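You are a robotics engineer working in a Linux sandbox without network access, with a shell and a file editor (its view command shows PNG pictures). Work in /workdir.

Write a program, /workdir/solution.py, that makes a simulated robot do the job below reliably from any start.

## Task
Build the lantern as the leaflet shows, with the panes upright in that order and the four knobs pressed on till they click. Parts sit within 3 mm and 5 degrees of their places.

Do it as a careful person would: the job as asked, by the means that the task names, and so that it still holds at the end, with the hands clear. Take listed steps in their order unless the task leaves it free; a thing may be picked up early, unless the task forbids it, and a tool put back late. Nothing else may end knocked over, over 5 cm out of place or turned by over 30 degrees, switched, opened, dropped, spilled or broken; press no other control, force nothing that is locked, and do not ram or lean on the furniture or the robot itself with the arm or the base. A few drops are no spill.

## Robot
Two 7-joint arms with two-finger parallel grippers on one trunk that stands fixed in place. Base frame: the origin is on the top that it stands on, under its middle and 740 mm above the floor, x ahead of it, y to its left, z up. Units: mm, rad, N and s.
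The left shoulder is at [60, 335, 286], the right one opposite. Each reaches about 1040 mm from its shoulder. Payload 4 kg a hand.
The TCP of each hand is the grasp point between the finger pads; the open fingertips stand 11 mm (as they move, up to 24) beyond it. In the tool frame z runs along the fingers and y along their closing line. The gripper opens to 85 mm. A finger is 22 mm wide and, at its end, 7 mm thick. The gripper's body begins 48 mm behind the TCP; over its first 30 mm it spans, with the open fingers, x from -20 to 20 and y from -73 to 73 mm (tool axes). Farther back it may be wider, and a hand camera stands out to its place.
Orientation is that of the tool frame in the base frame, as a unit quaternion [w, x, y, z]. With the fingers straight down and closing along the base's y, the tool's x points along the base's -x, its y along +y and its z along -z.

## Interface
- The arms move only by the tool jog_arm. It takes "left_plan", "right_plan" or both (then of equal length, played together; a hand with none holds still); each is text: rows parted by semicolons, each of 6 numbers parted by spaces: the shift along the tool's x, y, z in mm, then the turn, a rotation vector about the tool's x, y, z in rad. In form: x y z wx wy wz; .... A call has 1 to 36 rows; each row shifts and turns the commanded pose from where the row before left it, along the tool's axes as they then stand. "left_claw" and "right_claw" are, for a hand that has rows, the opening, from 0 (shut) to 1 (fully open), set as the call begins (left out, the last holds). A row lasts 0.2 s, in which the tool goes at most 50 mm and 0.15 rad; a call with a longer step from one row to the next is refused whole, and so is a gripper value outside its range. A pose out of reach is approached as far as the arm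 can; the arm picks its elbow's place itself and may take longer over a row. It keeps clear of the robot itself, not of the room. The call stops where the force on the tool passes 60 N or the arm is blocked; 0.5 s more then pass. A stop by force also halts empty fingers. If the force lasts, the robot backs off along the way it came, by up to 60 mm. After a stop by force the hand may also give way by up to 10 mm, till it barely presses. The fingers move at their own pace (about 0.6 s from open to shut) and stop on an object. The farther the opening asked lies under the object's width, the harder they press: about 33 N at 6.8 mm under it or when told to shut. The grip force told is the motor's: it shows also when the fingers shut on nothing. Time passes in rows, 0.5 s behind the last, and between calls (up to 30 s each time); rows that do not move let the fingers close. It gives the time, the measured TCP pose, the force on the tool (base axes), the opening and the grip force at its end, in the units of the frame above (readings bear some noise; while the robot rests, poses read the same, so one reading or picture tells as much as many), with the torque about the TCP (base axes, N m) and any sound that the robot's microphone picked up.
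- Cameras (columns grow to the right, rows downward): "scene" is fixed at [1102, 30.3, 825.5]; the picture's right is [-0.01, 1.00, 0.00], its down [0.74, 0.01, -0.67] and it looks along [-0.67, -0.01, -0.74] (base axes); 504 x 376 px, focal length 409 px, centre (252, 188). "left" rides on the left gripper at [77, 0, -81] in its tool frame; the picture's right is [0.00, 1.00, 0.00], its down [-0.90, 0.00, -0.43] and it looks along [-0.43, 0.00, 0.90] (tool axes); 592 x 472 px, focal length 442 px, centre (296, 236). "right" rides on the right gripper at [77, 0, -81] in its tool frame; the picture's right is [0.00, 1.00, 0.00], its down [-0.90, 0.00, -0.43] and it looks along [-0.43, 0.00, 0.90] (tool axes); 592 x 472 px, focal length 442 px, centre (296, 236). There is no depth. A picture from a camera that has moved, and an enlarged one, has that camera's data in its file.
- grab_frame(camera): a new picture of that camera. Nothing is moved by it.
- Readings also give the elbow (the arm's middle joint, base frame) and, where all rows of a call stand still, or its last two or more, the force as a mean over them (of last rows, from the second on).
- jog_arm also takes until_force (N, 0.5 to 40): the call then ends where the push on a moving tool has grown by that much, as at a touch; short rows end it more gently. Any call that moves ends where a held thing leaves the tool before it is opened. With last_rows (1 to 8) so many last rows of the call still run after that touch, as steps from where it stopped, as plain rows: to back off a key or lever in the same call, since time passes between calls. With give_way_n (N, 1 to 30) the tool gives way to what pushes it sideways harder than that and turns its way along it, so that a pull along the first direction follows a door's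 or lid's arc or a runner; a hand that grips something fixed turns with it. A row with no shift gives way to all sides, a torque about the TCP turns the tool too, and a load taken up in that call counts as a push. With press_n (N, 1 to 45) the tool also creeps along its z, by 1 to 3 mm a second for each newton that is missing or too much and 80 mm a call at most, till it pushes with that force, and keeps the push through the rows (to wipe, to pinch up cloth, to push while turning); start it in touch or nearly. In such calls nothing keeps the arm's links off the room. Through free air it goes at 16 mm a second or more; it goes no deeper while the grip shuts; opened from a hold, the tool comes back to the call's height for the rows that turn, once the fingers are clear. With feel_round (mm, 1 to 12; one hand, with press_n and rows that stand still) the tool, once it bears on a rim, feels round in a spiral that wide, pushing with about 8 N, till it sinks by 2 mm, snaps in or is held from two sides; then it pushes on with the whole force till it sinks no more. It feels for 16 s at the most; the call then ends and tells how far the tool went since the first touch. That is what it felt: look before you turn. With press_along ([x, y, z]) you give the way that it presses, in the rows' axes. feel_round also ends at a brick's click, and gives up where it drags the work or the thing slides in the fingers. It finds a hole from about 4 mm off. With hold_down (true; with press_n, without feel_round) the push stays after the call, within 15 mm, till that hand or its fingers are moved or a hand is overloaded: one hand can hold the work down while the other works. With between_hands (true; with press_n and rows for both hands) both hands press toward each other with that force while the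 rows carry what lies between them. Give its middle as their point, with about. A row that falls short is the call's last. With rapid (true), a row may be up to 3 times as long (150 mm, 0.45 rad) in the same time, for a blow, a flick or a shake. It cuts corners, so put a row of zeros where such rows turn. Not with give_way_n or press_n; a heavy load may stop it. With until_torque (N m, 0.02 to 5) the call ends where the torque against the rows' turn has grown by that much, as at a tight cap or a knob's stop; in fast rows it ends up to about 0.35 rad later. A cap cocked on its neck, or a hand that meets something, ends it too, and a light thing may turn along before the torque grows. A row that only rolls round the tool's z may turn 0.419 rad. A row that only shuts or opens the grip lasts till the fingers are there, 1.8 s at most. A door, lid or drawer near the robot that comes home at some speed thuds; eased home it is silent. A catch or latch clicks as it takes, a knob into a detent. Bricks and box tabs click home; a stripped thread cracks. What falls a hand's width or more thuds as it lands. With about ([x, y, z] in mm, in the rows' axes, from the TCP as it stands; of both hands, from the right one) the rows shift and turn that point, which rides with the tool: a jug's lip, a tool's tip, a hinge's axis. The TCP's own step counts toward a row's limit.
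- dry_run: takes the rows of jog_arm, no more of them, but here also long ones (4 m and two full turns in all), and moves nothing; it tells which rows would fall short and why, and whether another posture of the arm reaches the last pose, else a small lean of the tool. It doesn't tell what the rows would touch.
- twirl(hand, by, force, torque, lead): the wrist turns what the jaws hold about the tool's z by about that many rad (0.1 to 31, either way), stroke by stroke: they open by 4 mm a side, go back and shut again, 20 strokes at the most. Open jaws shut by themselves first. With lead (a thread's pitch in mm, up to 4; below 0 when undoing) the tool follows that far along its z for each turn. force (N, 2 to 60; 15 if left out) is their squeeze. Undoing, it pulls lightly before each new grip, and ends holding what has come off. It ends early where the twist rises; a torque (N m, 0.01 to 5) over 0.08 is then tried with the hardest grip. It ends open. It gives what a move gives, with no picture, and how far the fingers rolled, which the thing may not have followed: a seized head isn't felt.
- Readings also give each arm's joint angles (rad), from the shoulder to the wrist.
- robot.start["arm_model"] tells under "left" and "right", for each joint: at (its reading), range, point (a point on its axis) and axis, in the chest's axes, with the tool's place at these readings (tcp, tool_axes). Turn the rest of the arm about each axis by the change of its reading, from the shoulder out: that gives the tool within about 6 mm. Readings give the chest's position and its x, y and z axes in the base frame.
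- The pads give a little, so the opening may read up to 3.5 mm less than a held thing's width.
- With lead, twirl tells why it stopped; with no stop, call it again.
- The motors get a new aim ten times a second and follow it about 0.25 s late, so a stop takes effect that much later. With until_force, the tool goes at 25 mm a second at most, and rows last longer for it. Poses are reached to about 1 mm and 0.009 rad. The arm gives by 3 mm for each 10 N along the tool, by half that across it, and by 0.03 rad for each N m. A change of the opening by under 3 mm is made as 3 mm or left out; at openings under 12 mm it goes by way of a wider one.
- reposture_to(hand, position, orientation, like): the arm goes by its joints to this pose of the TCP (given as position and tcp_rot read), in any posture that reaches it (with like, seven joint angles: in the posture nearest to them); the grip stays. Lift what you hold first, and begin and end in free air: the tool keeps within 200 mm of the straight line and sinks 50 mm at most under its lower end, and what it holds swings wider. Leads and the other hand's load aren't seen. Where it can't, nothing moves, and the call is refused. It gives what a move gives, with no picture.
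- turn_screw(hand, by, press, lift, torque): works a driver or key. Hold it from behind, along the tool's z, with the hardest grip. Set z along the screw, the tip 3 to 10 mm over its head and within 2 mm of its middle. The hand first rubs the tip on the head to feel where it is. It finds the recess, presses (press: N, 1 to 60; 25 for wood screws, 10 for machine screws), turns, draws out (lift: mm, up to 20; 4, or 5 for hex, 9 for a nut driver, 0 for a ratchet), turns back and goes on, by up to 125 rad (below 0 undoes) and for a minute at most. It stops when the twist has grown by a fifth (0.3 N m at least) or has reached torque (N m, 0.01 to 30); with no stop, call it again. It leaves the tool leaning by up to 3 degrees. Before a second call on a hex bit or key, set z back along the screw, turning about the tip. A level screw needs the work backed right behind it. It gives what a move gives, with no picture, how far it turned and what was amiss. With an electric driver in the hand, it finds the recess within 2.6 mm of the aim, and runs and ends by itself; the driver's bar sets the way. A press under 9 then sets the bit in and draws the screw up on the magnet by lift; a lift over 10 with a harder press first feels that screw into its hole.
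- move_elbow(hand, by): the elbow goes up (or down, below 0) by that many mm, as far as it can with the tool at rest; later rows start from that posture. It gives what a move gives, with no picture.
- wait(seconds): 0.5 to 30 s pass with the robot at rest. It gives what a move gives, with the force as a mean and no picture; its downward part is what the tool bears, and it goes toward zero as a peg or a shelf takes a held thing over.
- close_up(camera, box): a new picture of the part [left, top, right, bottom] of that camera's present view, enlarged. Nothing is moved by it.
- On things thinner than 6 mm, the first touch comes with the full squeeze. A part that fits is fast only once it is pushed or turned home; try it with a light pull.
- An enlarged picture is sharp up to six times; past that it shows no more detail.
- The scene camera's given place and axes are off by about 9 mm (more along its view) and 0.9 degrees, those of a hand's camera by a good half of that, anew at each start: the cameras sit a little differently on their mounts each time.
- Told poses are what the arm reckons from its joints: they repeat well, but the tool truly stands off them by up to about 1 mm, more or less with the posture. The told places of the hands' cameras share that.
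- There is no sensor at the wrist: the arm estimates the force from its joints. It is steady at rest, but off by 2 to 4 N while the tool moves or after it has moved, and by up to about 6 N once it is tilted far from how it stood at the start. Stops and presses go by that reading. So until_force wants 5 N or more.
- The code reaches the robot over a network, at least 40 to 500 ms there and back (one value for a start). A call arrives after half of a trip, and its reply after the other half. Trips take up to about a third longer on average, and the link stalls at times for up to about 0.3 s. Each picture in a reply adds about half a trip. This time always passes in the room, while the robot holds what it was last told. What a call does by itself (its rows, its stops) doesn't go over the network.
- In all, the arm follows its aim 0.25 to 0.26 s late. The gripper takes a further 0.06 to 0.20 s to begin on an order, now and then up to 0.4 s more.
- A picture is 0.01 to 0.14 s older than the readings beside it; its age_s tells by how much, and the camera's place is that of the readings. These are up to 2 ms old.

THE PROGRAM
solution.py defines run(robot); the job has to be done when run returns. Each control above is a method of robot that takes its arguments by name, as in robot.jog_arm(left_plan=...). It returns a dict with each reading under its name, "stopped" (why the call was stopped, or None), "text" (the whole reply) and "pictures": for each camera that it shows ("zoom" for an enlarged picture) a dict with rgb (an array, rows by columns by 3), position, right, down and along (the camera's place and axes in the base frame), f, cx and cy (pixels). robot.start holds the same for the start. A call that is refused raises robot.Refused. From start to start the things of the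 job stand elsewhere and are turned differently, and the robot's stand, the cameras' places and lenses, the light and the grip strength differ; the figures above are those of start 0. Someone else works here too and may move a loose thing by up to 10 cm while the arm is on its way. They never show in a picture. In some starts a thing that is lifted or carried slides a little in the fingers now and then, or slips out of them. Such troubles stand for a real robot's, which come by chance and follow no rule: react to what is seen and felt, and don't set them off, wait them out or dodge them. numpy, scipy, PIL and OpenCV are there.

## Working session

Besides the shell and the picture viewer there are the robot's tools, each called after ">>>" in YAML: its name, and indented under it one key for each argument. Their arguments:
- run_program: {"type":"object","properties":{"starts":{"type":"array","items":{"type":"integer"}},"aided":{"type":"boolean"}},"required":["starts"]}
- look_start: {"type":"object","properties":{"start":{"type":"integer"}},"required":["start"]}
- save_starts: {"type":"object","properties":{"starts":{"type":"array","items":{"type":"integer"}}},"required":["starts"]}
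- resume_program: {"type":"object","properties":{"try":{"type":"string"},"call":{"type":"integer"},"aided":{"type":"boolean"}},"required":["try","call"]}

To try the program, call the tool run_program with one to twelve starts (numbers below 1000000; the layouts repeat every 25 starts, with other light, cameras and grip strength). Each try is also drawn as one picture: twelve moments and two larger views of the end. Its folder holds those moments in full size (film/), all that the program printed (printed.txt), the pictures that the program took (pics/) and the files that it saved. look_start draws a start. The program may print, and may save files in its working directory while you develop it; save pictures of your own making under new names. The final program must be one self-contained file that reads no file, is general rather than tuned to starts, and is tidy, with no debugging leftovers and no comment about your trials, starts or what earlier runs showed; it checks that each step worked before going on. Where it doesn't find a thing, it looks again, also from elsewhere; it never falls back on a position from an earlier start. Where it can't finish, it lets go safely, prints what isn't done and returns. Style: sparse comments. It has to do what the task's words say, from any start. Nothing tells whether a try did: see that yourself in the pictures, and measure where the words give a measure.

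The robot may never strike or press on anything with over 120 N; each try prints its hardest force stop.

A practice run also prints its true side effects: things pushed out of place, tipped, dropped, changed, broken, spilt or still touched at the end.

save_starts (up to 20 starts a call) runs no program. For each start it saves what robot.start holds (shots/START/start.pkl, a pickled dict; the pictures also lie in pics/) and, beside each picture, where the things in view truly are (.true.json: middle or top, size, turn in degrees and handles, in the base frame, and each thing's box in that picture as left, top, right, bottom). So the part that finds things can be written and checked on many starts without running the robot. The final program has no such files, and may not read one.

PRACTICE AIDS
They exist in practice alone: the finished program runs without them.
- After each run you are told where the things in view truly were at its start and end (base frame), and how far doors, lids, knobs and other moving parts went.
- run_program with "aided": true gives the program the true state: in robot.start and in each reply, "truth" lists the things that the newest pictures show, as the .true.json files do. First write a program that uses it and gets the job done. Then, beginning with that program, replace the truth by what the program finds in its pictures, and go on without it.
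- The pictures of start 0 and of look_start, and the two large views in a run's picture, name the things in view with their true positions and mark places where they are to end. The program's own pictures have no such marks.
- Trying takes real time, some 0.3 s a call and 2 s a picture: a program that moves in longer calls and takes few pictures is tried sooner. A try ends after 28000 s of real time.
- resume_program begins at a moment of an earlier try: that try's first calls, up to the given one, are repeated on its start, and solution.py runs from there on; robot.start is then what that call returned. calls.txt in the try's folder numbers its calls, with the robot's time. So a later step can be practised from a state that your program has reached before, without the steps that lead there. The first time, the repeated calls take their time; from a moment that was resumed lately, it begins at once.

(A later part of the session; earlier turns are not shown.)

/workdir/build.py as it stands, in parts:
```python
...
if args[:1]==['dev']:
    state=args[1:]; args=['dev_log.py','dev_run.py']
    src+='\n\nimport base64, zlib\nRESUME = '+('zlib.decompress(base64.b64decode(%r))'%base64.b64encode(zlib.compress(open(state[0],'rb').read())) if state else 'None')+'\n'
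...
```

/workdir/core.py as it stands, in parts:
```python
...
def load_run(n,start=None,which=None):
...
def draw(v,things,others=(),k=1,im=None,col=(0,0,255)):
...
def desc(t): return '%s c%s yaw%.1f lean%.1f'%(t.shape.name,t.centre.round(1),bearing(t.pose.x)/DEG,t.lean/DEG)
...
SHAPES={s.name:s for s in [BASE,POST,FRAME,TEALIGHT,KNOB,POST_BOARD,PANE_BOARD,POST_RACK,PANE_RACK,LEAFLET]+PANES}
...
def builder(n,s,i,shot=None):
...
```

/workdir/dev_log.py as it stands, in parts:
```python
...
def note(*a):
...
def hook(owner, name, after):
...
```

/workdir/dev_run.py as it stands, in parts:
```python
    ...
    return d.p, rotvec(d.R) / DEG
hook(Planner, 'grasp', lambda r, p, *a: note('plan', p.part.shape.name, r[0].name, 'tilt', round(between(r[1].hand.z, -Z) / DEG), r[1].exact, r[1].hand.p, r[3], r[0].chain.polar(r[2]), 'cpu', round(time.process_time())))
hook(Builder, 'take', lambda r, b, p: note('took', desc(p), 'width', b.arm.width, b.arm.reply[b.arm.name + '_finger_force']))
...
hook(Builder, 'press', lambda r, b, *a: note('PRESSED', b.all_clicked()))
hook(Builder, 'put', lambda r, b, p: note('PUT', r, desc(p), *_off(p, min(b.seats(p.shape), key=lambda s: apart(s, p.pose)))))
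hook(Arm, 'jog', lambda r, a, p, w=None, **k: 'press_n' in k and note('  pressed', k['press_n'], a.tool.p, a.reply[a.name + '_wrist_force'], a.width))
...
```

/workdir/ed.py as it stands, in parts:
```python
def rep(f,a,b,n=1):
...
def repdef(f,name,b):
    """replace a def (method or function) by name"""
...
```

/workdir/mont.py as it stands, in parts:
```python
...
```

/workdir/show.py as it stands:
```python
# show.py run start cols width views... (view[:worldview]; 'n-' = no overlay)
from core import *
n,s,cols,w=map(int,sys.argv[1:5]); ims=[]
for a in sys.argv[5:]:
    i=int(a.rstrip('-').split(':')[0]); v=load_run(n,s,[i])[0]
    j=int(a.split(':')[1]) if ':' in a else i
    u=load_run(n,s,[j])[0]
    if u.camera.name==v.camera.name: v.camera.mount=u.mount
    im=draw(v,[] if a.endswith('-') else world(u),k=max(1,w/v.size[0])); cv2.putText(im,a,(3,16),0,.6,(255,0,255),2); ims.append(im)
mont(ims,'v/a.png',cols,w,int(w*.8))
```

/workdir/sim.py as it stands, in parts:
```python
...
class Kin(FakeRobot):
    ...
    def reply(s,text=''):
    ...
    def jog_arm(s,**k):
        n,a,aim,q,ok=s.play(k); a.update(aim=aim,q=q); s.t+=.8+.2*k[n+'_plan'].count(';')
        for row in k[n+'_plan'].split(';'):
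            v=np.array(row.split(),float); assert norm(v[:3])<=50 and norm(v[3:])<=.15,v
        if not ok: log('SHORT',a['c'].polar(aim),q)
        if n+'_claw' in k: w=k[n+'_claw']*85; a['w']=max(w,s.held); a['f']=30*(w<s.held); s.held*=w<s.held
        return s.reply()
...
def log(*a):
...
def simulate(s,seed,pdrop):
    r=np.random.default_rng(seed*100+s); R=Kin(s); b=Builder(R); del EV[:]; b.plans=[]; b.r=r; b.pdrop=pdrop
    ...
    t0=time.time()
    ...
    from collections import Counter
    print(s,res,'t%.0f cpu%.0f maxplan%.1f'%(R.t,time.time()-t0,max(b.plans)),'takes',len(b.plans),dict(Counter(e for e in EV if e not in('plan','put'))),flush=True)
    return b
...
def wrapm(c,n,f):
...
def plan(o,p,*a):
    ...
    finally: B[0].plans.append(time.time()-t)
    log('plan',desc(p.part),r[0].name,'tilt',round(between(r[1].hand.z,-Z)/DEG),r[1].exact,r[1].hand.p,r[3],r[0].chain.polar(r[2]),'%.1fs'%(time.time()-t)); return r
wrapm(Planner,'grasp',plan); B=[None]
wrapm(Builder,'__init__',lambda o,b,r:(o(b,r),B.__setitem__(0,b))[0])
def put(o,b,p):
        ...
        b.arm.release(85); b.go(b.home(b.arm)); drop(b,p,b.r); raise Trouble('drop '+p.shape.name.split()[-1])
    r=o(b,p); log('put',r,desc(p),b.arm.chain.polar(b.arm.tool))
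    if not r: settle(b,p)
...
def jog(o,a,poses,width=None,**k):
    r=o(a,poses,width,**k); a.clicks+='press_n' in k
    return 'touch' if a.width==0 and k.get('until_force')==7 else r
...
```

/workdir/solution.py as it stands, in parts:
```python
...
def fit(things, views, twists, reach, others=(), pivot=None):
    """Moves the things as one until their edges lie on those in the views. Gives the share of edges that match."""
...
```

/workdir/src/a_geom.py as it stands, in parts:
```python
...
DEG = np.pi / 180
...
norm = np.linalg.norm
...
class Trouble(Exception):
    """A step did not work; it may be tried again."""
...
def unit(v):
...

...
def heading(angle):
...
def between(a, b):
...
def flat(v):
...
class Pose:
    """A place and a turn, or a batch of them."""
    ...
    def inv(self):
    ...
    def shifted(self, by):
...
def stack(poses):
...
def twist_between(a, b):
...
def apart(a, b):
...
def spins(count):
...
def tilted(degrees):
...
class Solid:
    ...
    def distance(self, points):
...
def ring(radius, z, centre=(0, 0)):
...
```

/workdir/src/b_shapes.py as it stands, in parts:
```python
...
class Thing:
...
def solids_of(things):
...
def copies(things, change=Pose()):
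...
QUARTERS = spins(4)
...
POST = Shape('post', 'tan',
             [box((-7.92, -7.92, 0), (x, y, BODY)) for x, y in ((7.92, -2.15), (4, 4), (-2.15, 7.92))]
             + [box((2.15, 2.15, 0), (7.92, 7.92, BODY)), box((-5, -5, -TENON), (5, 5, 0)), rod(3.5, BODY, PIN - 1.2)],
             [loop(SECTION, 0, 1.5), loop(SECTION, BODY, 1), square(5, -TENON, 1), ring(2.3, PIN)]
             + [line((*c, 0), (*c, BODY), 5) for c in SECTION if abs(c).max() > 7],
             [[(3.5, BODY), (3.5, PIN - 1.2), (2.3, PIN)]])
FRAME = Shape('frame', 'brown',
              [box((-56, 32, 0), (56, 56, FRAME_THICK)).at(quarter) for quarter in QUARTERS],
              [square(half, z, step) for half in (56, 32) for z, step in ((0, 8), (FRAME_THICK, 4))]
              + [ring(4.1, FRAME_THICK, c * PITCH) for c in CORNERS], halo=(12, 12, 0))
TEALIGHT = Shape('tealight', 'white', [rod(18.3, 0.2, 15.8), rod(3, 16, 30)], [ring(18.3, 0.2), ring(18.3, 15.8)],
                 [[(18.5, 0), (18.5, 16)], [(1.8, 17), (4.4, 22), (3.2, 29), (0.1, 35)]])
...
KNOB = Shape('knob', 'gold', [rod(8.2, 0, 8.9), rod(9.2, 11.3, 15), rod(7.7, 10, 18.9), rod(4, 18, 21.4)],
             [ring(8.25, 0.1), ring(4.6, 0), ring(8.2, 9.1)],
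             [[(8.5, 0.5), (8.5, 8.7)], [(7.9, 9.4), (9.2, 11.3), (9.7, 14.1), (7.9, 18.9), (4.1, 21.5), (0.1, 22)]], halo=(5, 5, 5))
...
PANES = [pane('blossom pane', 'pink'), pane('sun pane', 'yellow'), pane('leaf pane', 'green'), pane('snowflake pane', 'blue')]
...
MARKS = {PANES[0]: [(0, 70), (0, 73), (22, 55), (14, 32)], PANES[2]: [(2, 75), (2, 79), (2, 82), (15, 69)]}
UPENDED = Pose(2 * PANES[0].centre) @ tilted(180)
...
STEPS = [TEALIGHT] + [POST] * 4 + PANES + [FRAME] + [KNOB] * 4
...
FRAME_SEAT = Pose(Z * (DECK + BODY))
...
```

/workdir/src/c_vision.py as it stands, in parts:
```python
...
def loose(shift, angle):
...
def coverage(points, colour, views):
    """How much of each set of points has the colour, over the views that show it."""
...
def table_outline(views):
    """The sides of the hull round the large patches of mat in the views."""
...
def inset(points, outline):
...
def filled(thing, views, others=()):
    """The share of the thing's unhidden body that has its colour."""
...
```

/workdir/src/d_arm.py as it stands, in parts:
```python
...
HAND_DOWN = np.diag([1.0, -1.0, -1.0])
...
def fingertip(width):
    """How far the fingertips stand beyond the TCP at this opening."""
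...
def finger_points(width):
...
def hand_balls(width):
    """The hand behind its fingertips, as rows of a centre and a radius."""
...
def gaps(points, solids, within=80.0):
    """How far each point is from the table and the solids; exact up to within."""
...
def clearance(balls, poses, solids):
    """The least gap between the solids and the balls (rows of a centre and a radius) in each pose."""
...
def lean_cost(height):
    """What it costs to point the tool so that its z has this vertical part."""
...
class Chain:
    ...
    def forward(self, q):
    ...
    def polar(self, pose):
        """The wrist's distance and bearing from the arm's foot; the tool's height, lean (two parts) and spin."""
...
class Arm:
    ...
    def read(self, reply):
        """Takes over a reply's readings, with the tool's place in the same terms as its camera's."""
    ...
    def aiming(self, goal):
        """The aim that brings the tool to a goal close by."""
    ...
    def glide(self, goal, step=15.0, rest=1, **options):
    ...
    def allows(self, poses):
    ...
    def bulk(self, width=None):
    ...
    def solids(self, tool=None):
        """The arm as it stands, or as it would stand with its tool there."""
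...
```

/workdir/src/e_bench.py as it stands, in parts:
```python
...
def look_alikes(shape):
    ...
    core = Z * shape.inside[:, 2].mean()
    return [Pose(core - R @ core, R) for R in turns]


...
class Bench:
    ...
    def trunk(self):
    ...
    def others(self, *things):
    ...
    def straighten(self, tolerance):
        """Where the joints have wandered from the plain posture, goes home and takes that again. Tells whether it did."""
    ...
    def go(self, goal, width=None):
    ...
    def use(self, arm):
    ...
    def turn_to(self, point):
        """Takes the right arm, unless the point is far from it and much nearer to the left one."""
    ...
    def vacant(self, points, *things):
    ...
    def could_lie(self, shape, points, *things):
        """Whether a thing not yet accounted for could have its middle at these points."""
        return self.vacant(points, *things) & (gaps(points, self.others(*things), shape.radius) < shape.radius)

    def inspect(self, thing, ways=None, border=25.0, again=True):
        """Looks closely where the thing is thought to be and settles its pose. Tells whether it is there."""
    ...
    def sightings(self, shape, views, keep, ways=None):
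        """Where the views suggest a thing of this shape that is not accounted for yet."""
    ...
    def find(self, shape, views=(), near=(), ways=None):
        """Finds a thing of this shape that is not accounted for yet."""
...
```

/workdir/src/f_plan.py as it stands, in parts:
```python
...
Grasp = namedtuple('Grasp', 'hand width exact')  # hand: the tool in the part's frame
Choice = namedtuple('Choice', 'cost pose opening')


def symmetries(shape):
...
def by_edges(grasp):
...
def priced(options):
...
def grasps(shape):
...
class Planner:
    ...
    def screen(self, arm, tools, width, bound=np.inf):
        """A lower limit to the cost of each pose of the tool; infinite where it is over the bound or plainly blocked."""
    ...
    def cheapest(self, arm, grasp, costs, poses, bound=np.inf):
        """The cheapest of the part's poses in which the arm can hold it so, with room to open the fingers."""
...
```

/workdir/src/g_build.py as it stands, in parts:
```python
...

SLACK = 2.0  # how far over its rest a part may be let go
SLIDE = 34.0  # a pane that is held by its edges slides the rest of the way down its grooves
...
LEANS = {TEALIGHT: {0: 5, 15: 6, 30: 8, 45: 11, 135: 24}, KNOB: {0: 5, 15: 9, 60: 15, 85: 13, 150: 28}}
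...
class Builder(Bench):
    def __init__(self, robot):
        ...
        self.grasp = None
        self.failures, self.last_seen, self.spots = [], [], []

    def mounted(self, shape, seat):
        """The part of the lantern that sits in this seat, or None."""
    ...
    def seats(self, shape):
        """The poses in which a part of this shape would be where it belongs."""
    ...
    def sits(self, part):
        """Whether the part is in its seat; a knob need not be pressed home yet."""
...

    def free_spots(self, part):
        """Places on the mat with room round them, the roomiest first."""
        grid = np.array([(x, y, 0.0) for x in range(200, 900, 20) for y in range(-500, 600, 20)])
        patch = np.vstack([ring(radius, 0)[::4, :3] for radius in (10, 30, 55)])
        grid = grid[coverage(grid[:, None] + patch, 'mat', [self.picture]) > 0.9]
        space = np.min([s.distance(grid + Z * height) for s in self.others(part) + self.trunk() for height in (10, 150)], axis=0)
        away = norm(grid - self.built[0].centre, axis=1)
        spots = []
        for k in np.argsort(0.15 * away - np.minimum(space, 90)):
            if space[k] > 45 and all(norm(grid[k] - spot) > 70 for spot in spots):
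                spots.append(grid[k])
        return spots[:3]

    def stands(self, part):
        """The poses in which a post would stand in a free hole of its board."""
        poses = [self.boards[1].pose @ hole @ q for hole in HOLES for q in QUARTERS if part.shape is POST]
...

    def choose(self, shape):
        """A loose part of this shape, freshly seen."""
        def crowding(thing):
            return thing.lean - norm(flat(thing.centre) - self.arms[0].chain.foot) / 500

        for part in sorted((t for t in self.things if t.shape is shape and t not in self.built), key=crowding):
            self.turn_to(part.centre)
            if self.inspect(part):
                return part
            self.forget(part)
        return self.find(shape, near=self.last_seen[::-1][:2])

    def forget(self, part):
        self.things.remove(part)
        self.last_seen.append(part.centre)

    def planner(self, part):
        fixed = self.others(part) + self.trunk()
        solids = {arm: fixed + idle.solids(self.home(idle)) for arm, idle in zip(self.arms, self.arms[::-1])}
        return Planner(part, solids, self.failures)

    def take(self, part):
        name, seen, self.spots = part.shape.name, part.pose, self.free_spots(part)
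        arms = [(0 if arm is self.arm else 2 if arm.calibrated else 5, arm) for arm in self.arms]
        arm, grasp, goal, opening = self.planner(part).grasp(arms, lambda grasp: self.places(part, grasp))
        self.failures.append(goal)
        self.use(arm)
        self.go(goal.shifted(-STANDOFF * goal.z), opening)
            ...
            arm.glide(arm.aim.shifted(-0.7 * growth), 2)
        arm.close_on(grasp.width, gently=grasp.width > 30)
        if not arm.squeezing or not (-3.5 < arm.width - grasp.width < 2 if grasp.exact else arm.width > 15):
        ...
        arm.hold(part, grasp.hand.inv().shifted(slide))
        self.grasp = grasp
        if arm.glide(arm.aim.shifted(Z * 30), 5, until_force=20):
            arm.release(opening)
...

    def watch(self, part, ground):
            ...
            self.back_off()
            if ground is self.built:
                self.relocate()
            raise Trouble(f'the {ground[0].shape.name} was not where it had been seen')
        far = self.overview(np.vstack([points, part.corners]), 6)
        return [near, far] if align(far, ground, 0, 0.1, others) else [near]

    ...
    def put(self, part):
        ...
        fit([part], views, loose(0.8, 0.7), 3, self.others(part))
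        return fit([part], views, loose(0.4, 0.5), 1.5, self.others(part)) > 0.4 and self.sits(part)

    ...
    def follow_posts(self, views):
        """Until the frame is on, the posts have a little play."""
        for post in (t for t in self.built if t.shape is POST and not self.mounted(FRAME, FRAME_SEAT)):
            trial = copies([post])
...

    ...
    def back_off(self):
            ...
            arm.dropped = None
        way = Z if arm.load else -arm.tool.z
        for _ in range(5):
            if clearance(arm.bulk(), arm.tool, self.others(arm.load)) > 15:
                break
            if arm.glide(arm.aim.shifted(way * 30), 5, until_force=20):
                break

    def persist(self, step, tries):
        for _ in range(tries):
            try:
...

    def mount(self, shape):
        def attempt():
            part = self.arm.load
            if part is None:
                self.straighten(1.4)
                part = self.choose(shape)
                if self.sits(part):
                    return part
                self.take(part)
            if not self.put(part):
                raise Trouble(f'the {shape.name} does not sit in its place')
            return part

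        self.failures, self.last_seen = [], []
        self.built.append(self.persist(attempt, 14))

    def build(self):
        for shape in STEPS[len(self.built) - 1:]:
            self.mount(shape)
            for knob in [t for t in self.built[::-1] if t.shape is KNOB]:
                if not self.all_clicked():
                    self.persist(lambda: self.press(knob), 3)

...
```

```bash
cd /workdir && python3 - <<'EOF'
from ed import *
rep('e', """        return self.vacant(points, *things) & (gaps(points, self.others(*things), shape.radius) < shape.radius)
""", """        propped = gaps(points, self.others(*things), shape.radius) < np.minimum(shape.radius, points[:, 2] - 1)
        return self.vacant(points, *things) & (propped | (points[:, 2] < 30) | (shape not in STEPS))
""")
EOF
cat > ts.py <<'EOF'
# replay sightings / inspects offline: ts.py run start s|i view...   (view = index logged on that line)
from core import *
import re,time
n,s,mode=int(sys.argv[1]),int(sys.argv[2]),sys.argv[3]
L=open(glob.glob('runs/%03d_start%d/log.txt'%(n,s))[0]).read()
def tru(V,shape,c): 
    T=[t for v in V for t in v.info['truth'] or [] if t['name'].endswith(shape.name)]
    return T and (lambda t:(t['centre'],t.get('tilt')))(min(T,key=lambda t:norm(t['centre']-c)))
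ims=[]
for a in sys.argv[4:]:
    i,k=map(int,a.split(':')); b=builder(n,s,i); V=load_run(n,s,range(i-k+1,i+1)); b.scene.sight=b.picture
    for arm in b.arms: arm.calibrated=True
    if mode=='s':
        shape=SHAPES[re.search(r" v%d\] sightings \['(.*?) c"%i,L)[1]]
        print(i,[(desc(t),tru(V,shape,t.centre)) for t in b.sightings(shape,V,2)])
    else:
        m=re.search(r" v%d\] inspect \w+ (.*?) c\[(.*?)\]"%i,L); shape=SHAPES[m[1]]; c=np.array(m[2].split(),float)
        b.things=[t for t in b.things if t.shape is not shape or norm(t.centre-c)>25]
        t=Thing(shape,Pose(c-tilted(90).R@shape.centre,tilted(90).R)); b.views_of=lambda *a:V; t0=time.time()
        r=b.inspect(t,None,40,False); print(i,r,desc(t),'%.2f %.2f'%(fit(copies([t]),V,loose(.3,.3),1.5,b.others()),filled(t,V,b.others())),tru(V,shape,t.centre),'%.0fs'%(time.time()-t0))
        ims+=[cv2.resize(draw(V[-1],[t],b.others()),(400,319),interpolation=cv2.INTER_AREA)]
if ims: cv2.imwrite('v/a.png',np.hstack(ims))
EOF
python3 ts.py 21 2 s 64:1 71:1 77:2 138:2 147:2 200:2 247:2; python3 ts.py 21 10 s 88:2 95:1 102:1 113:1; python3 ts.py 21 12 s 79:2 152:1 159:1 173:1; python3 ts.py 21 20 s 56:1;  python3 ts.py 21 2 i 149:2 249:2 252:2 252:2 249:2; python3 ts.py 21 10 i 91:3 124:3 301:3 477:3
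```

```text
64 [('post c[ 523.9 -206.3   16.9] yaw124.7 lean90.0', ([466.0, -215.0, 73.0], 0)), ('post c[ 560.8 -247.8   69.1] yaw7.8 lean45.0', ([466.0, -215.0, 73.0], 0))]
71 [('post c[ 406.1 -182.2   60.7] yaw-129.1 lean140.0', ([437.0, -175.0, 28.0], 90)), ('post c[  71.3 -410.6   23.9] yaw88.3 lean90.0', ([437.0, -175.0, 28.0], 90))]
77 [('post c[ 473.3 -352.6    7.9] yaw27.7 lean90.0', ([465.0, -337.0, 8.0], 90)), ('post c[ 465.2 -336.     7.9] yaw25.4 lean90.0', ([465.0, -337.0, 8.0], 90))]
138 [('blossom pane c[ 562.3 -129.8   10.5] yaw39.3 lean90.0', ([562.0, -130.0, 14.0], 87)), ('blossom pane c[ 569.6 -147.6   47.9] yaw45.2 lean140.0', ([562.0, -130.0, 14.0], 87))]
147 [('blossom pane c[ 409.5 -340.9    1.5] yaw-90.8 lean90.0', ([410.0, -340.0, 2.0], 90)), ('blossom pane c[ 404.1 -345.3   17.5] yaw-92.0 lean90.0', ([410.0, -340.0, 2.0], 90))]
200 [('blossom pane c[ 435.8 -384.1    1.5] yaw-31.8 lean90.0', ([436.0, -385.0, 2.0], 90)), ('blossom pane c[ 433.  -383.6   21.5] yaw-31.4 lean90.0', ([436.0, -385.0, 2.0], 90))]
247 [('leaf pane c[ 592.8 -195.7   17.5] yaw155.0 lean90.0', ([592.0, -196.0, 15.0], 95)), ('leaf pane c[ 596.4 -194.6    1.5] yaw-26.7 lean90.0', ([592.0, -196.0, 15.0], 95))]
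88 [('post c[ 457.6 -242.4    7.9] yaw15.5 lean90.0', ([457.0, -242.0, 8.0], 90)), ('post c[ 427.3 -173.7   27.9] yaw-77.9 lean90.0', ([429.0, -172.0, 27.0], 87))]
95 [('post c[ 511.9 -280.9   60.7] yaw-86.6 lean140.0', ([457.0, -242.0, 8.0], 90)), ('post c[ 505.3 -260.3   58.1] yaw132.3 lean45.0', ([457.0, -242.0, 8.0], 90))]
102 [('post c[ 407.  -189.4   60.7] yaw-102.1 lean140.0', ([429.0, -172.0, 27.0], 87)), ('post c[ 412.8 -176.6   27.9] yaw-81.0 lean90.0', ([429.0, -172.0, 27.0], 87))]
113 [('post c[ -51.4 -193.7   16.9] yaw0.8 lean90.0', ([429.0, -172.0, 27.0], 87)), ('post c[-50.6 -93.3  16.9] yaw-2.8 lean90.0', ([429.0, -172.0, 27.0], 87))]
79 [('post c[ 422.4 -123.2   27.9] yaw107.6 lean90.0', ([422.0, -124.0, 28.0], 90)), ('post c[ 404.3 -137.9   51.7] yaw-93.1 lean140.0', ([422.0, -124.0, 28.0], 90))]
152 [('post c[ 553.9 -226.1   69.1] yaw54.6 lean45.0', ([492.0, -204.0, 73.0], 0)), ('post c[ 551.7 -204.6   58.1] yaw54.3 lean45.0', ([492.0, -204.0, 73.0], 0))]
159 [('post c[ 425.9 -210.1   84.4] yaw22.4 lean0.0', ([411.0, -184.0, 73.0], 0)), ('post c[ 428.6 -200.6   64.4] yaw46.6 lean0.0', ([411.0, -184.0, 73.0], 0))]
173 [('post c[ 457.3 -171.3   51.7] yaw-6.2 lean140.0', ([492.0, -204.0, 73.0], 0)), ('post c[498.4 -85.2  51.7] yaw36.9 lean140.0', ([431.0, -103.0, 73.0], 0))]
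56 [('post c[ 417.3 -300.    71.7] yaw-80.7 lean140.0', ([427.0, -245.0, 73.0], 0)), ('post c[ 412.  -311.8   65.1] yaw47.4 lean45.0', ([427.0, -245.0, 73.0], 0))]
149 True blossom pane c[ 410.1 -340.6    1.9] yaw-90.2 lean89.7 0.79 0.66 ([410.0, -340.0, 2.0], 90) 2s
249 True leaf pane c[ 592.1 -195.9   14.7] yaw-25.9 lean94.3 0.83 0.77 ([592.0, -196.0, 15.0], 95) 2s
252 True leaf pane c[ 592.6 -194.7   15.1] yaw-27.4 lean95.1 0.83 0.77 ([592.0, -195.0, 15.0], 95) 2s
252 True leaf pane c[ 592.6 -194.7   15.1] yaw-27.4 lean95.1 0.83 0.77 ([592.0, -195.0, 15.0], 95) 2s
249 True leaf pane c[ 592.1 -195.9   14.7] yaw-25.9 lean94.3 0.83 0.77 ([592.0, -196.0, 15.0], 95) 2s
91 True post c[ 460.9 -253.2    8.7] yaw-101.4 lean92.7 0.46 0.69 ([457.0, -242.0, 8.0], 90) 5s
124 True post c[ 462.8 -259.2    8.5] yaw-155.4 lean90.3 0.51 0.70 ([457.0, -242.0, 8.0], 90) 5s
301 True post c[ 457.8 -241.6    7.8] yaw38.0 lean89.9 0.77 0.85 ([457.0, -242.0, 8.0], 90) 4s
477 False post c[ 457.4 -146.5   73. ] yaw0.0 lean90.0 0.21 0.62 ([458.0, -146.0, 73.0], 0) 5s
```

```bash
cd /workdir; python3 show.py 21 10 4 300 89- 90- 91- 87- 122- 123- 124- 88-
```

```text
(no output)
```

View /workdir/v/a.png

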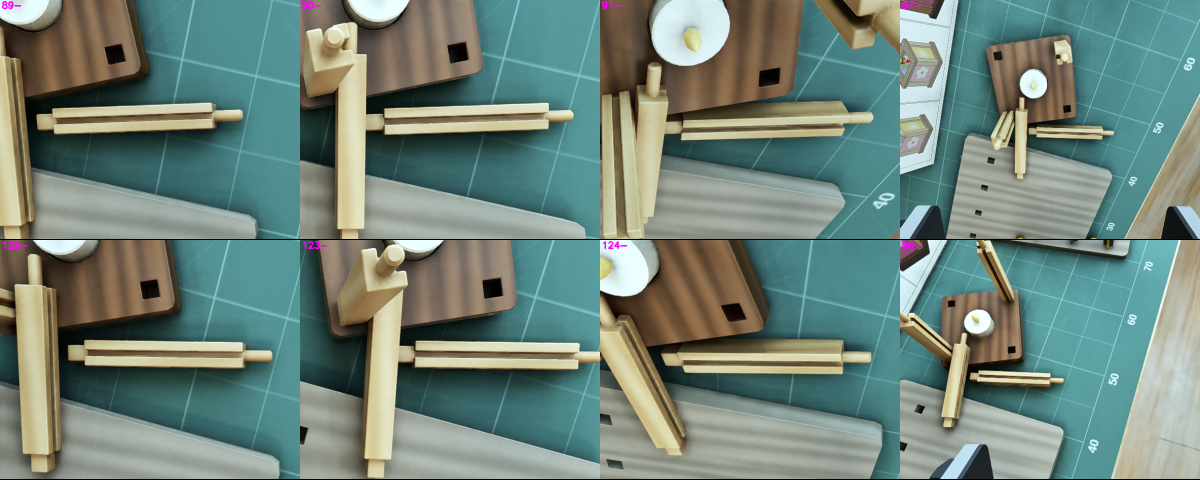

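```bash
cd /workdir && cat > /tmp/e3.py <<'EOF'
from ed import *
rep('e', """    return [Pose(core - R @ core, R) for R in turns]
""", """    return [Pose(core - R @ core, R) for R in turns] + [Pose(Z * by) for by in (-17, -9, 9, 17) if shape is POST]
""")
rep('f', """Choice = namedtuple('Choice', 'cost pose opening')
""", """Choice = namedtuple('Choice', 'cost pose opening')
Plan = namedtuple('Plan', 'cost arm grasp pose opening')
""")
repdef('f', 'options', '''
    def options(self, arms, places_for, poses):
        """Each arm and grasp that may do, with a lower limit to what taking and placing the part costs."""
        shape = self.part.shape
        alike = symmetries(shape) + [UPENDED @ same for same in symmetries(shape) if shape in PANES and shape not in MARKS]
        for own, kind in grasps(shape):
            hands, width, exact = kind
            picks = poses or (self.part.pose if exact else Pose(self.part.centre - shape.centre)) @ stack(alike)
            costs, places = places_for(kind)
            placing = (costs + lean_cost(hands.z @ places.R[:, 2].T)).min(1)
            unhindered = clearance(hand_balls(width)[::-2], Pose(Z * 999) @ hands, solids_of([Thing(shape, Pose(Z * 999))])) > 2
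            left = np.flatnonzero(np.isfinite(placing) & unhindered)
            for extra, arm in arms:
                taking = self.screen(arm, picks[None] @ hands[left, None], width).min(1)
                for k, cost in zip(left, taking):
                    if cost < np.inf:
                        yield extra + own[k], cost, placing[k], arm, Grasp(hands[k], width, exact), picks, (costs, places)
''')
repdef('f', 'grasp', '''
    def plan(self, arms, places_for, poses=None):
        """Over the (cost, arm) choices, the best way to take the part where it lies (or in one of the poses), or None."""
        best, bound = None, np.inf
        for own, taking, placing, arm, grasp, picks, places in sorted(self.options(arms, places_for, poses), key=lambda o: sum(o[:3])):
            if own + taking + placing >= bound:
                break
            place = self.cheapest(arm, grasp, *places, bound - own - taking)
            pick = place.pose and self.cheapest(arm, grasp, 0, picks, bound - own - place.cost)
            if pick and pick.pose:
                best = Plan(own + pick.cost + place.cost, arm, grasp, pick.pose, pick.opening)
                bound = best.cost - (1.5 if poses else 0.2)
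        return best
''')
repdef('g', 'sits', '''
    def seat_of(self, part):
        """The seat that the part is in, or None; a knob need not be pressed home yet."""
        for seat in self.seats(part.shape):
            miss = part.centre - seat @ part.shape.centre
            twist = part.lean if part.shape in (TEALIGHT, KNOB) else twist_between(seat, part.pose)
            high, askew = (5.5, 10) if part.shape is KNOB else (2, 4.5)
            if norm(flat(miss)) < 2.2 and -2.5 < miss[2] < high and twist < askew * DEG:
                return seat
        return None
''')
repdef('g', 'free_spots', '''
    def free_spots(self, part):
        """Places on the mat with room round them, the roomiest first."""
        grid = np.array([(x, y, 0.0) for x in range(200, 900, 20) for y in range(-500, 600, 20)])
        patch = np.vstack([ring(radius, 0)[::4, :3] for radius in (10, 30, 55)])
        grid = grid[coverage(grid[:, None] + patch, 'mat', [self.picture]) > 0.9]
        space = np.min([s.distance(grid + Z * height) for s in self.others(part) + self.trunk() for height in (10, 150)]
                       + [inset(grid, table_outline([self.picture])) - 15], axis=0)
        away = norm(grid - self.built[0].centre, axis=1)
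        spots = []
        for k in np.argsort(0.15 * away - np.minimum(space, 90)):
            if space[k] > 45 and all(norm(grid[k] - spot) > 70 for spot in spots):
                spots.append(grid[k])
        return spots[:3]
''')
repdef('g', 'places', '''
    def stopovers(self, part, exact=True):
        """The poses in which the part may be laid on a free spot for a new grasp, each with the cost of the work then left."""
        shape, others = part.shape, self.others(part)
        leans = LEANS.get(shape, {0: 5})
        if shape in SLENDER:
            sides = [tilted(90) @ q for q in (QUARTERS if shape is POST else QUARTERS[1::2])]
            rests = [(40, max(sides, key=lambda side: side.R[2] @ part.pose.R[2]))]
        elif exact:
            rests = [(cost, tilted(angle)) for lean, cost in leans.items() for angle in {lean, -lean}]
        else:
            rests = [(np.interp(part.lean / DEG, list(leans), list(leans.values())), Pose())]
        options = []
        for (cost, rest), (rank, spot), yaw in itertools.product(rests, enumerate(self.spots), spins(12)):
            R = yaw.R @ rest.R
            pose = Pose(spot - flat(R @ shape.centre) + Z * (SLACK - (shape.hull @ R[2]).min()), R)
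            if gaps(pose @ shape.corners + Z * 10, others).min() > 8:
                options.append((cost + rank + 3 * pose.z @ unit(spot - self.arms[0].chain.foot), pose))
        return options

    def goals(self, part, grasp):
        """The part's seats and stands, with their costs."""
        lift = SLACK if part.shape is KNOB else SLIDE * by_edges(grasp)
        return ([(0, seat.shifted(Z * lift)) for seat in self.seats(part.shape) if grasp.exact]
                + [(8, pose) for pose in self.stands(part) if apart(pose, part.pose) > 20])

    def places(self, part, grasp):
        return priced(self.goals(part, grasp) + self.stopovers(part, grasp.exact) + self.staging)
''')
repdef('g', 'choose', '''
    def choose(self, shape):
        """A loose part of this shape, freshly seen; one that has gone astray comes first."""
        def crowding(thing):
            return thing.lean * (-1 if shape is POST else 1) - norm(flat(thing.centre) - self.arms[0].chain.foot) / 500

        spares = [t for t in self.things if t.shape is shape and t not in self.built]
        if spares and not self.last_seen:
            part = min(spares, key=crowding)
            self.turn_to(part.centre)
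            if self.inspect(part):
                return part
            self.forget(part)
        if self.searches == 3:
            raise Trouble(f'no {shape.name} was found')
        self.searches += 1
        part = self.find(shape, near=self.last_seen)
        self.last_seen, self.searches = [], 0
        return part
''')
rep('g', """        self.last_seen.append(part.centre)
""", """        self.last_seen = [part.centre] + [tool.p for tool in self.taken[-1:] if norm(flat(tool.p - part.centre)) > 120]
""")
rep('g', """        self.failures, self.last_seen, self.spots = [], [], []
""", """        self.taken, self.failures = [], []  # poses of the tool with the present part
        self.spots, self.staging = [], []
        self.last_seen, self.searches = [], 0
""")
rep('g', """    def take(self, part):
        name, seen, self.spots = part.shape.name, part.pose, self.free_spots(part)
        arms = [(0 if arm is self.arm else 2 if arm.calibrated else 5, arm) for arm in self.arms]
        arm, grasp, goal, opening = self.planner(part).grasp(arms, lambda grasp: self.places(part, grasp))
        self.failures.append(goal)
""", '''    def plan(self, part):
        """How to take the part. One that lies flat may first be laid where it can best be stood up."""
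        arms = [(0 if arm is self.arm else 2 if arm.calibrated else 5, arm) for arm in self.arms]
        planner, self.spots, self.staging = self.planner(part), self.free_spots(part), []
        stopovers = self.stopovers(part) if part.shape in SLENDER and part.lean > 20 * DEG else None
        onward = stopovers and planner.plan(arms, lambda grasp: priced(self.goals(part, grasp)), priced(stopovers)[1])
        if onward:
            self.staging = [(onward.cost + 6, onward.pose)]
        return planner.plan(arms, lambda grasp: self.places(part, grasp))

    def drag(self, part):
        """Draws the part into the open, with the shut fingertips on its top."""
        def openness(way):
            spaces = np.array([np.min([s.distance(body + way * d) for s in walls], axis=0) for d in range(0, 41, 10)])
            harmless = spaces.min() > min(spaces[0].min() - 1, 2) and inset(body + way * 40, table).min() > 0
            return np.minimum(spaces[-1], 30).mean() + 100 * harmless

        self.turn_to(part.centre)
        arm, planner, table = self.arm, self.planner(part), table_outline([self.picture])
        floor = (part.pose @ part.shape.hull)[:, 2].min() + 4
        walls = [s for s in planner.solids[arm] if s.pose.p[2] + abs(s.pose.R[2]) @ s.half > floor]
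        body = flat(part.pose @ part.shape.inside) + Z * floor
        way = max((heading(k * np.pi / 8) for k in range(16)), key=openness)
        column = part.centre + np.outer(np.arange(0, 30, 0.5), Z)
        top = Pose(column[np.argmax(gaps(column, part.solids) > 1)])
        poses = stack([top @ a @ tilted(lean) @ b for lean in (0, 15, 30, 45) for a in spins(12) for b in QUARTERS])
        touch = Grasp(Pose(Z * fingertip(0), HAND_DOWN), 0, True)
        pose = planner.cheapest(arm, touch, planner.screen(arm, poses.shifted(way * 40) @ touch.hand, 0), poses).pose
        if pose:
            tool = pose @ touch.hand
            self.go(tool.shifted(Z * 30), 0)
            arm.glide(arm.aiming(tool.shifted(-Z * 8)), 2, 0, until_force=6)
            arm.glide(arm.aim.shifted(way * 40), 3, 0, press_n=6, press_along=(-Z @ arm.tool.R).tolist())
            arm.glide(arm.aim.shifted(Z * 30), 8)

    def take(self, part):
        name, seen, plan = part.shape.name, part.pose, self.plan(part)
        if plan is None:
            self.drag(part)
            raise Trouble(f'the {name} lies where no hand can take it')
        _, arm, grasp, pose, opening = plan
        goal = pose @ grasp.hand
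        self.failures.append(goal)
''')
rep('g', "gently=grasp.width > 30)", "gently=part.shape is TEALIGHT)")
rep('g', """        self.grasp = grasp
        if arm.glide(""", """        self.grasp = grasp._replace(hand=arm.grip.inv()) if by_edges(grasp) else grasp
        self.taken.append(goal)
        if arm.glide(""")
rep('g', "> 0.4 and self.sits(part)", "> 0.4 and self.seat_of(part)")
repdef('g', 'mount', '''
    def mount(self, shape):
        def attempt():
            if self.arm.reply['t'] > PATIENCE:
                raise Trouble('the time is up')
            part = self.arm.load
            if part is None:
                self.straighten(1.4)
                part = self.choose(shape)
                if self.seat_of(part):
                    return part
                self.take(part)
            if not self.put(part):
                raise Trouble(f'the {shape.name} does not sit in its place')
            return part

        self.taken, self.failures = [], []
        part = self.persist(attempt, 16)
        if shape in (TEALIGHT, POST):
            part.pose = self.seat_of(part)
        self.built.append(part)
''')
rep('g', """            if ground is self.built:
                self.follow_posts(views)
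""", """            if ground is self.built:
                if part.shape in PANES + [FRAME]:
                    self.follow_posts(views)
""")
rep('g', "for post in (t for t in self.built if t.shape is POST and not self.mounted(FRAME, FRAME_SEAT)):", "for post in (t for t in self.built if t.shape is POST):")
rep('g', """SLACK = 2.0""", """PATIENCE = 2600.0  # s
SLENDER = [POST] + PANES
SLACK = 2.0""")
rep('sim.py', "wrapm(Planner,'grasp',plan); B=[None]", "wrapm(Builder,'plan',plan); B=[None]")
rep('sim.py', "    log('plan',desc(p.part),r[0].name,'tilt',round(between(r[1].hand.z,-Z)/DEG),r[1].exact,r[1].hand.p,r[3],r[0].chain.polar(r[2]),'%.1fs'%(time.time()-t)); return r",
 "    if r: log('plan',desc(a[0]),r.arm.name,'tilt',round(between(r.grasp.hand.z,-Z)/DEG),r.grasp.exact,r.grasp.hand.p,r.opening,'cost %.1f'%r.cost,[round(c) for c,_ in p.staging],'%.1fs'%(time.time()-t))\n    if a[0].shape in SLENDER and a[0].lean>.5 and not p.staging: log('NOSTAGE')\n    return r\n"
 "def drag(o,b,p):\n    b.arm.dragged=0*X; o(b,p); p.pose=rest(p.shape,p.centre+b.arm.dragged,p.pose.R,solids_of(b.boards)).pose; log('drag' if b.arm.dragged.any() else 'NODRAG',b.arm.dragged,desc(p))\nwrapm(Builder,'drag',drag)")
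rep('sim.py', "    r=o(a,poses,width,**k); a.clicks+='press_n' in k", "    if k.get('press_n')==6: a.dragged=poses[-1].p-a.aim.p\n    r=o(a,poses,width,**k); a.clicks+=k.get('press_n',0)>20")
rep('dev_run.py', """hook(Planner, 'grasp', lambda r, p, *a: note('plan', p.part.shape.name, r[0].name, 'tilt', round(between(r[1].hand.z, -Z) / DEG), r[1].exact, r[1].hand.p, r[3], r[0].chain.polar(r[2]), 'cpu', round(time.process_time())))""",
"""hook(Builder, 'plan', lambda r, b, p: r and note('plan', p.shape.name, r.arm.name, 'tilt', round(between(r.grasp.hand.z, -Z) / DEG), r.grasp.exact, r.grasp.hand.p, r.opening, r.arm.chain.polar(r.pose @ r.grasp.hand), 'cost', round(r.cost), [round(c) for c, _ in b.staging], 'cpu', round(time.process_time())))""")
rep('dev_run.py', "note('PUT', r,", "note('PUT', bool(r),")
EOF
PYTHONPATH=. python3 /tmp/e3.py; export OMP_NUM_THREADS=1 OPENBLAS_NUM_THREADS=1; (timeout 550 python3 sim.py 0 1 2 3 4 5 6 drop=0.35 > /tmp/s1 2>&1 &  timeout 550 python3 sim.py 7 8 9 10 11 12 drop=0.35 > /tmp/s2 2>&1; wait); cat /tmp/s1 /tmp/s2 | cut -c1-330
```

```text
0 FAIL at 9: there is no place for the snowflake pane t1070 cpu26 maxplan1.1 takes 27 {'drop pane': 2, 'there is no place for sun pane': 2, 'there is no place for snowflake pane': 16}
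1 ok t795 cpu26 maxplan3.6 takes 20 {'drop post': 1, 'post stop': 1, 'drop frame': 1, 'drop knob': 2, 'knob stop': 1}
2 ok t925 cpu24 maxplan1.6 takes 23 {'drop post': 1, 'drop pane': 1, 'there is no place for leaf pane': 3, 'drop knob': 2, 'knob stop': 2}
3 FAIL at 7: there is no place for the sun pane t1341 cpu33 maxplan2.2 takes 24 {'drop post': 2, 'str1.4': 2, 'drop pane': 1, 'there is no place for sun pane': 16}
4 ok t1088 cpu35 maxplan4.3 takes 28 {'drop post': 2, 'post stop': 2, 'drop pane': 2, 'there is no place for blossom pane': 3, 'there is no place for leaf pane': 4, 'drop frame': 1}
5 ok t1139 cpu40 maxplan3.2 takes 25 {'drop post': 2, 'noway': 2, 'str0.6': 2, 'post stop': 1, 'drop pane': 1, 'NOSTAGE': 2, 'there is no place for sun pane': 1, 'str1.4': 1, 'drop knob': 3, 'knob stop': 3}
6 ok t918 cpu30 maxplan3.3 takes 20 {'drop post': 2, 'post stop': 1, 'drop frame': 1, 'drop knob': 2}
7 ok t1049 cpu45 maxplan3.5 takes 23 {'drop post': 3, 'post stop': 3, 'str1.4': 1, 'noway': 2, 'str0.6': 2, 'drop frame': 1, 'drop knob': 2}
/workdir/src/f_plan.py:77: RuntimeWarning: invalid value encountered in subtract
  costs = costs + self.screen(arm, tools, grasp.width, bound - costs)
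8 FAIL at 6: the blossom pane lies where no hand can take it t474 cpu32 maxplan2.5 takes 23 {'drop post': 1, 'post stop': 1, 'str1.4': 1, 'drop pane': 1, 'NODRAG': 15, 'blossom pane lies where no hand can take it': 16}
9 FAIL at 6: there is no place for the blossom pane t942 cpu27 maxplan2.7 takes 24 {'tealight stop': 1, 'drop post': 1, 'str1.4': 1, 'post stop': 1, 'drop pane': 1, 'there is no place for blossom pane': 16}
10 FAIL at 7: there is no place for the sun pane t1158 cpu38 maxplan3.0 takes 29 {'drop tealight': 1, 'drop post': 3, 'post stop': 3, 'drop pane': 1, 'NOSTAGE': 15, 'there is no place for sun pane': 16}
11 FAIL at 5: the right arm found no free way t276 cpu274 maxplan7.5 takes 22 {'drop post': 2, 'SHORT': 2, 'noway': 256, 'FEWVIEWS': 16, 'right arm found no free way': 17}
12 ok t938 cpu28 maxplan1.8 takes 23 {'drop tealight': 1, 'drop post': 2, 'noway': 1, 'str0.6': 1, 'post stop': 1, 'drop pane': 2, 'there is no place for leaf pane': 2, 'str1.4': 1, 'drop knob': 1}
```

```bash
cd /workdir && python3 - <<'EOF'
from ed import *
rep('g', "Z * (SLACK - (shape.hull @ R[2]).min()), R)", "Z * (SLACK + 2 * (shape in PANES) - (shape.hull @ R[2]).min()), R)")
rep('g', """        pose = planner.cheapest(arm, touch, planner.screen(arm, poses.shifted(way * 40) @ touch.hand, 0), poses).pose
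""", """        pose = planner.cheapest(arm, touch, 0, poses[planner.screen(arm, poses.shifted(way * 40) @ touch.hand, 0) < np.inf]).pose
""")
rep('g', "gaps(column, part.solids) > 1)", "gaps(column, part.solids) > 2)")
rep('sim.py', "    if k.get('press_n')==6:", "    if k.get('until_force')==6 and a.width>70: poses=[p for p in poses if gaps(p@finger_points(85.),solids_of(B[0].boards)).min()>-.5] or poses[:1]\n    if k.get('press_n')==6:")
EOF
export OMP_NUM_THREADS=1 OPENBLAS_NUM_THREADS=1; (timeout 60 python3 sim.py 11 drop=0.35 v > /tmp/s1 2>&1 &  timeout 60 python3 sim.py 8 drop=0.35 v > /tmp/s2 2>&1; wait); grep -B4 -A5 -m1 SHORT /tmp/s1 | sed 's/  */ /g' | cut -c1-230; grep -A3 -m1 "drop pane" /tmp/s2 | cut -c1-200; tail -1 /tmp/s2 | cut -c1-300
```

```text
 plan post c[ 224. -135. 68.4] yaw0.0 lean0.0 right tilt 0 True [ 0. 0. 98.] 30 cost 0.6 [] 0.8s
 drop post
 plan post c[ 343.8 -284. 23.9] yaw4.4 lean90.0 right tilt 45 True [ -0. -18.03 94.96] 30 cost 6.9 [12] 1.5s
 put <core.Pose object at 0x7fab23d14890> post c[ 553.5 -152.6 72.4] yaw-178.0 lean0.0 [660.78 0.75 150.32 -0.59 0.51 -2.28]
 SHORT [719.21 0.84 235.17 -0.55 0.57 -2.37] [ 0.92 1.19 0.56 0.44 0.15 2.01 -2.07]
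 SHORT [734.62 0.86 256.38 -0.53 0.58 -2.39] [ 0.92 1.19 0.56 0.44 0.15 2.01 -2.07]
 noway right [734.62 0.86 256.38 -0.53 0.58 -2.39] [236.55 0.63 240.19 0. 0. -2.73]
 noway right [734.62 0.86 256.38 -0.53 0.58 -2.39] [222.9 0.99 255.87 0. 0. -1.68]
 noway right [734.62 0.86 256.38 -0.53 0.58 -2.39] [393.48 0.8 232.72 -0.08 0.34 -2.9 ]
 noway right [734.62 0.86 256.38 -0.53 0.58 -2.39] [300.06 1.08 262.49 0.01 0.35 -1.77]
    drop pane
    NODRAG [0. 0. 0.] blossom pane c[514.2 193.6  10.5] yaw-73.8 lean90.0
    blossom pane lies where no hand can take it
    NODRAG [0. 0. 0.] blossom pane c[514.2 193.6  10.5] yaw-73.8 lean90.0
8 FAIL at 6: the blossom pane lies where no hand can take it t474 cpu31 maxplan2.3 takes 23 {'drop post': 1, 'post stop': 1, 'str1.4': 1, 'drop pane': 1, 'NODRAG': 15, 'blossom pane lies where no hand can take it': 16}
```

```bash
cd /workdir && python3 - <<'EOF'
from ed import *
repdef('g', 'drag', '''
    def drag(self, part):
        """Draws the part into the open, with the shut fingertips on its top."""
        table = table_outline([self.picture])
        for arm, tool, way in self.planner(part).drags(self.arms, lambda points: inset(points, table).min() > 0):
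            self.failures.append(tool)
            self.use(arm)
            self.go(tool.shifted(Z * 30), 0)
            arm.glide(arm.aiming(tool.shifted(-Z * 8)), 2, 0, until_force=6)
            arm.glide(arm.aim.shifted(way), 3, 0, press_n=6, press_along=(-Z @ arm.tool.R).tolist())
            arm.glide(arm.aim.shifted(Z * 30), 8)
            return
''')
open('src/f_plan.py','a').write('''
    def drags(self, arms, on_table):
        """Each arm, pose of its shut fingers on the part and shift that would draw it into the open; the best first."""
        def openness(way):
            spaces = np.array([np.min([s.distance(body + way * k / 4) for s in walls], axis=0) for k in range(5)])
            return np.minimum(spaces[-1], 30).mean() if spaces.min() > min(spaces[0].min() - 1, 2) and on_table(body + way) else -np.inf

        part, touch = self.part, Grasp(Pose(Z * fingertip(0), HAND_DOWN), 0, True)
        floor = (part.pose @ part.shape.hull)[:, 2].min() + 4
        walls = [s for s in self.solids[arms[0]] if s.pose.p[2] + abs(s.pose.R[2]) @ s.half > floor]
        inside = part.pose @ part.shape.inside
        body = flat(inside) + Z * floor
        columns = np.vstack([part.centre, 0.3 * part.centre + 0.7 * inside[:8]])[:, None] + np.outer(np.arange(0, 30, 0.5), Z)
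        tops = [column[np.argmax(gaps(column, part.solids) > 2)] for column in columns]
        turns = [a @ tilted(lean) @ b for lean in (0, 20, 40) for a in spins(12) for b in QUARTERS]
        costs, poses = priced([(norm(top - part.centre) / 6, Pose(top) @ attitude) for top in tops for attitude in turns])
        ways = sorted((40 * heading(k * np.pi / 12) for k in range(24)), key=openness, reverse=True)
        for way, arm in itertools.product([way for way in ways if openness(way) > -np.inf], arms):
            free = self.screen(arm, poses.shifted(way) @ touch.hand, 0) < np.inf
            pose = self.cheapest(arm, touch, costs[free], poses[free]).pose
            if pose:
                yield arm, pose @ touch.hand, way
''')
rep('g', """        way = Z if arm.load else -arm.tool.z
        for _ in range(5):
            if clearance(arm.bulk(), arm.tool, self.others(arm.load)) > 15:
                break
            if arm.glide(arm.aim.shifted(way * 30), 5, until_force=20):
                break
""", """        for _ in range(5):
            if clearance(arm.bulk(), arm.tool, self.others(arm.load)) > 15:
                break
            back, up = arm.aim.shifted(-arm.tool.z * 30), arm.aim.shifted(Z * 30)
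            goal = up if arm.load or not arm.allows([back]) else back
            if not arm.allows([goal]) or arm.glide(goal, 5, until_force=20):
                break
""")
rep('sim.py', "        if not ok: log('SHORT',a['c'].polar(aim),q)", "        if not ok: log('SHORT',a['c'].polar(aim),q); a['aim']=a['c'].forward(q)[0]")
rep('sim.py', "log('put',r,", "log('put',bool(r),")
rep('sim.py', "if e not in('plan','put')", "if e not in('plan','put') and not e.startswith('drop')")
EOF
cat > sims.sh <<'EOF'
#!/bin/bash
# sims.sh "starts A" "starts B" options
export OMP_NUM_THREADS=1 OPENBLAS_NUM_THREADS=1; cd /workdir
(timeout 570 python3 sim.py $1 ${@:3} > /tmp/s1 2>&1 &  timeout 570 python3 sim.py $2 ${@:3} > /tmp/s2 2>&1; wait); cat /tmp/s1 /tmp/s2 | sed "s/'//g; s/ lies where no hand can take it/ NOHAND/g; s/ cpu.*takes//" | cut -c1-260
EOF
chmod +x sims.sh; ./sims.sh "0 2 3 4 5 8 9 10 11 12 13" "14 15 16 17 18 19 20 21 22 23 24" drop=0.35
```

```text
0 ok t916 21 {str1.4: 1, snowflake pane stop: 1, there is no place for snowflake pane: 3, knob stop: 1}
2 ok t1006 25 {leaf pane stop: 3, there is no place for leaf pane: 2, knob stop: 2}
3 FAIL at 14: the knob NOHAND t1627 48 {noway: 9, str0.6: 6, sun pane stop: 1, there is no place for sun pane: 2, drag: 1, leaf pane NOHAND: 1, leaf pane stop: 1, there is no place for leaf pane: 2, left arm found no free way: 2, snowflake pane stop: 2, there 
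4 ok t997 25 {post stop: 2, blossom pane stop: 1, there is no place for blossom pane: 2, leaf pane stop: 1}
5 ok t1252 27 {str1.4: 3, post stop: 1, NOSTAGE: 4, sun pane stop: 3, knob stop: 3, noway: 1, str0.6: 1}
8 ok t1479 34 {post stop: 1, str1.4: 3, drag: 2, blossom pane NOHAND: 2, there is no place for blossom pane: 5, blossom pane stop: 2, knob stop: 6}
9 ok t1110 27 {tealight stop: 1, str1.4: 1, post stop: 1, noway: 1, right arm found no free way: 1, blossom pane stop: 1, there is no place for blossom pane: 2, knob stop: 3}
14 ok t978 21 {sun pane stop: 2, noway: 1, str0.6: 1, knob stop: 2}
15 ok t1285 28 {str1.4: 3, post stop: 1, noway: 3, str0.6: 2, blossom pane stop: 1, there is no place for blossom pane: 1, left arm found no free way: 1, knob stop: 3}
16 ok t740 18 {post stop: 1, noway: 1, str0.6: 1}
17 ok t1302 31 {noway: 1, str0.6: 1, post stop: 1, str1.4: 3, drag: 1, blossom pane NOHAND: 1, blossom pane stop: 1, there is no place for blossom pane: 2, knob stop: 6}
18 ok t793 20 {NOSTAGE: 1, knob stop: 1}
19 FAIL at 9: there is no place for the snowflake pane t1087 26 {post stop: 1, str1.4: 1, noway: 2, str0.6: 2, snowflake pane stop: 1, there is no place for snowflake pane: 15}
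20 FAIL at 6: there is no place for the blossom pane t1046 24 {post stop: 1, blossom pane stop: 2, str1.4: 2, there is no place for blossom pane: 14}
21 ok t1210 29 {post stop: 1, drag: 1, blossom pane NOHAND: 1, blossom pane stop: 1, there is no place for blossom pane: 2, snowflake pane stop: 4, there is no place for snowflake pane: 2, str1.4: 1}
22 ok t1053 26 {tealight stop: 1, str1.4: 1, leaf pane stop: 1, there is no place for leaf pane: 2, NOSTAGE: 1, noway: 4, right arm found no free way: 2, str0.6: 1}
23 ok t1446 34 {post stop: 3, sun pane stop: 3, there is no place for sun pane: 2, noway: 2, left arm found no free way: 2, leaf pane stop: 3, there is no place for leaf pane: 2}
24 ok t1200 31 {str1.4: 1, leaf pane stop: 2, there is no place for leaf pane: 2, noway: 16, str0.6: 8, right arm found no free way: 8, knob stop: 3}
```

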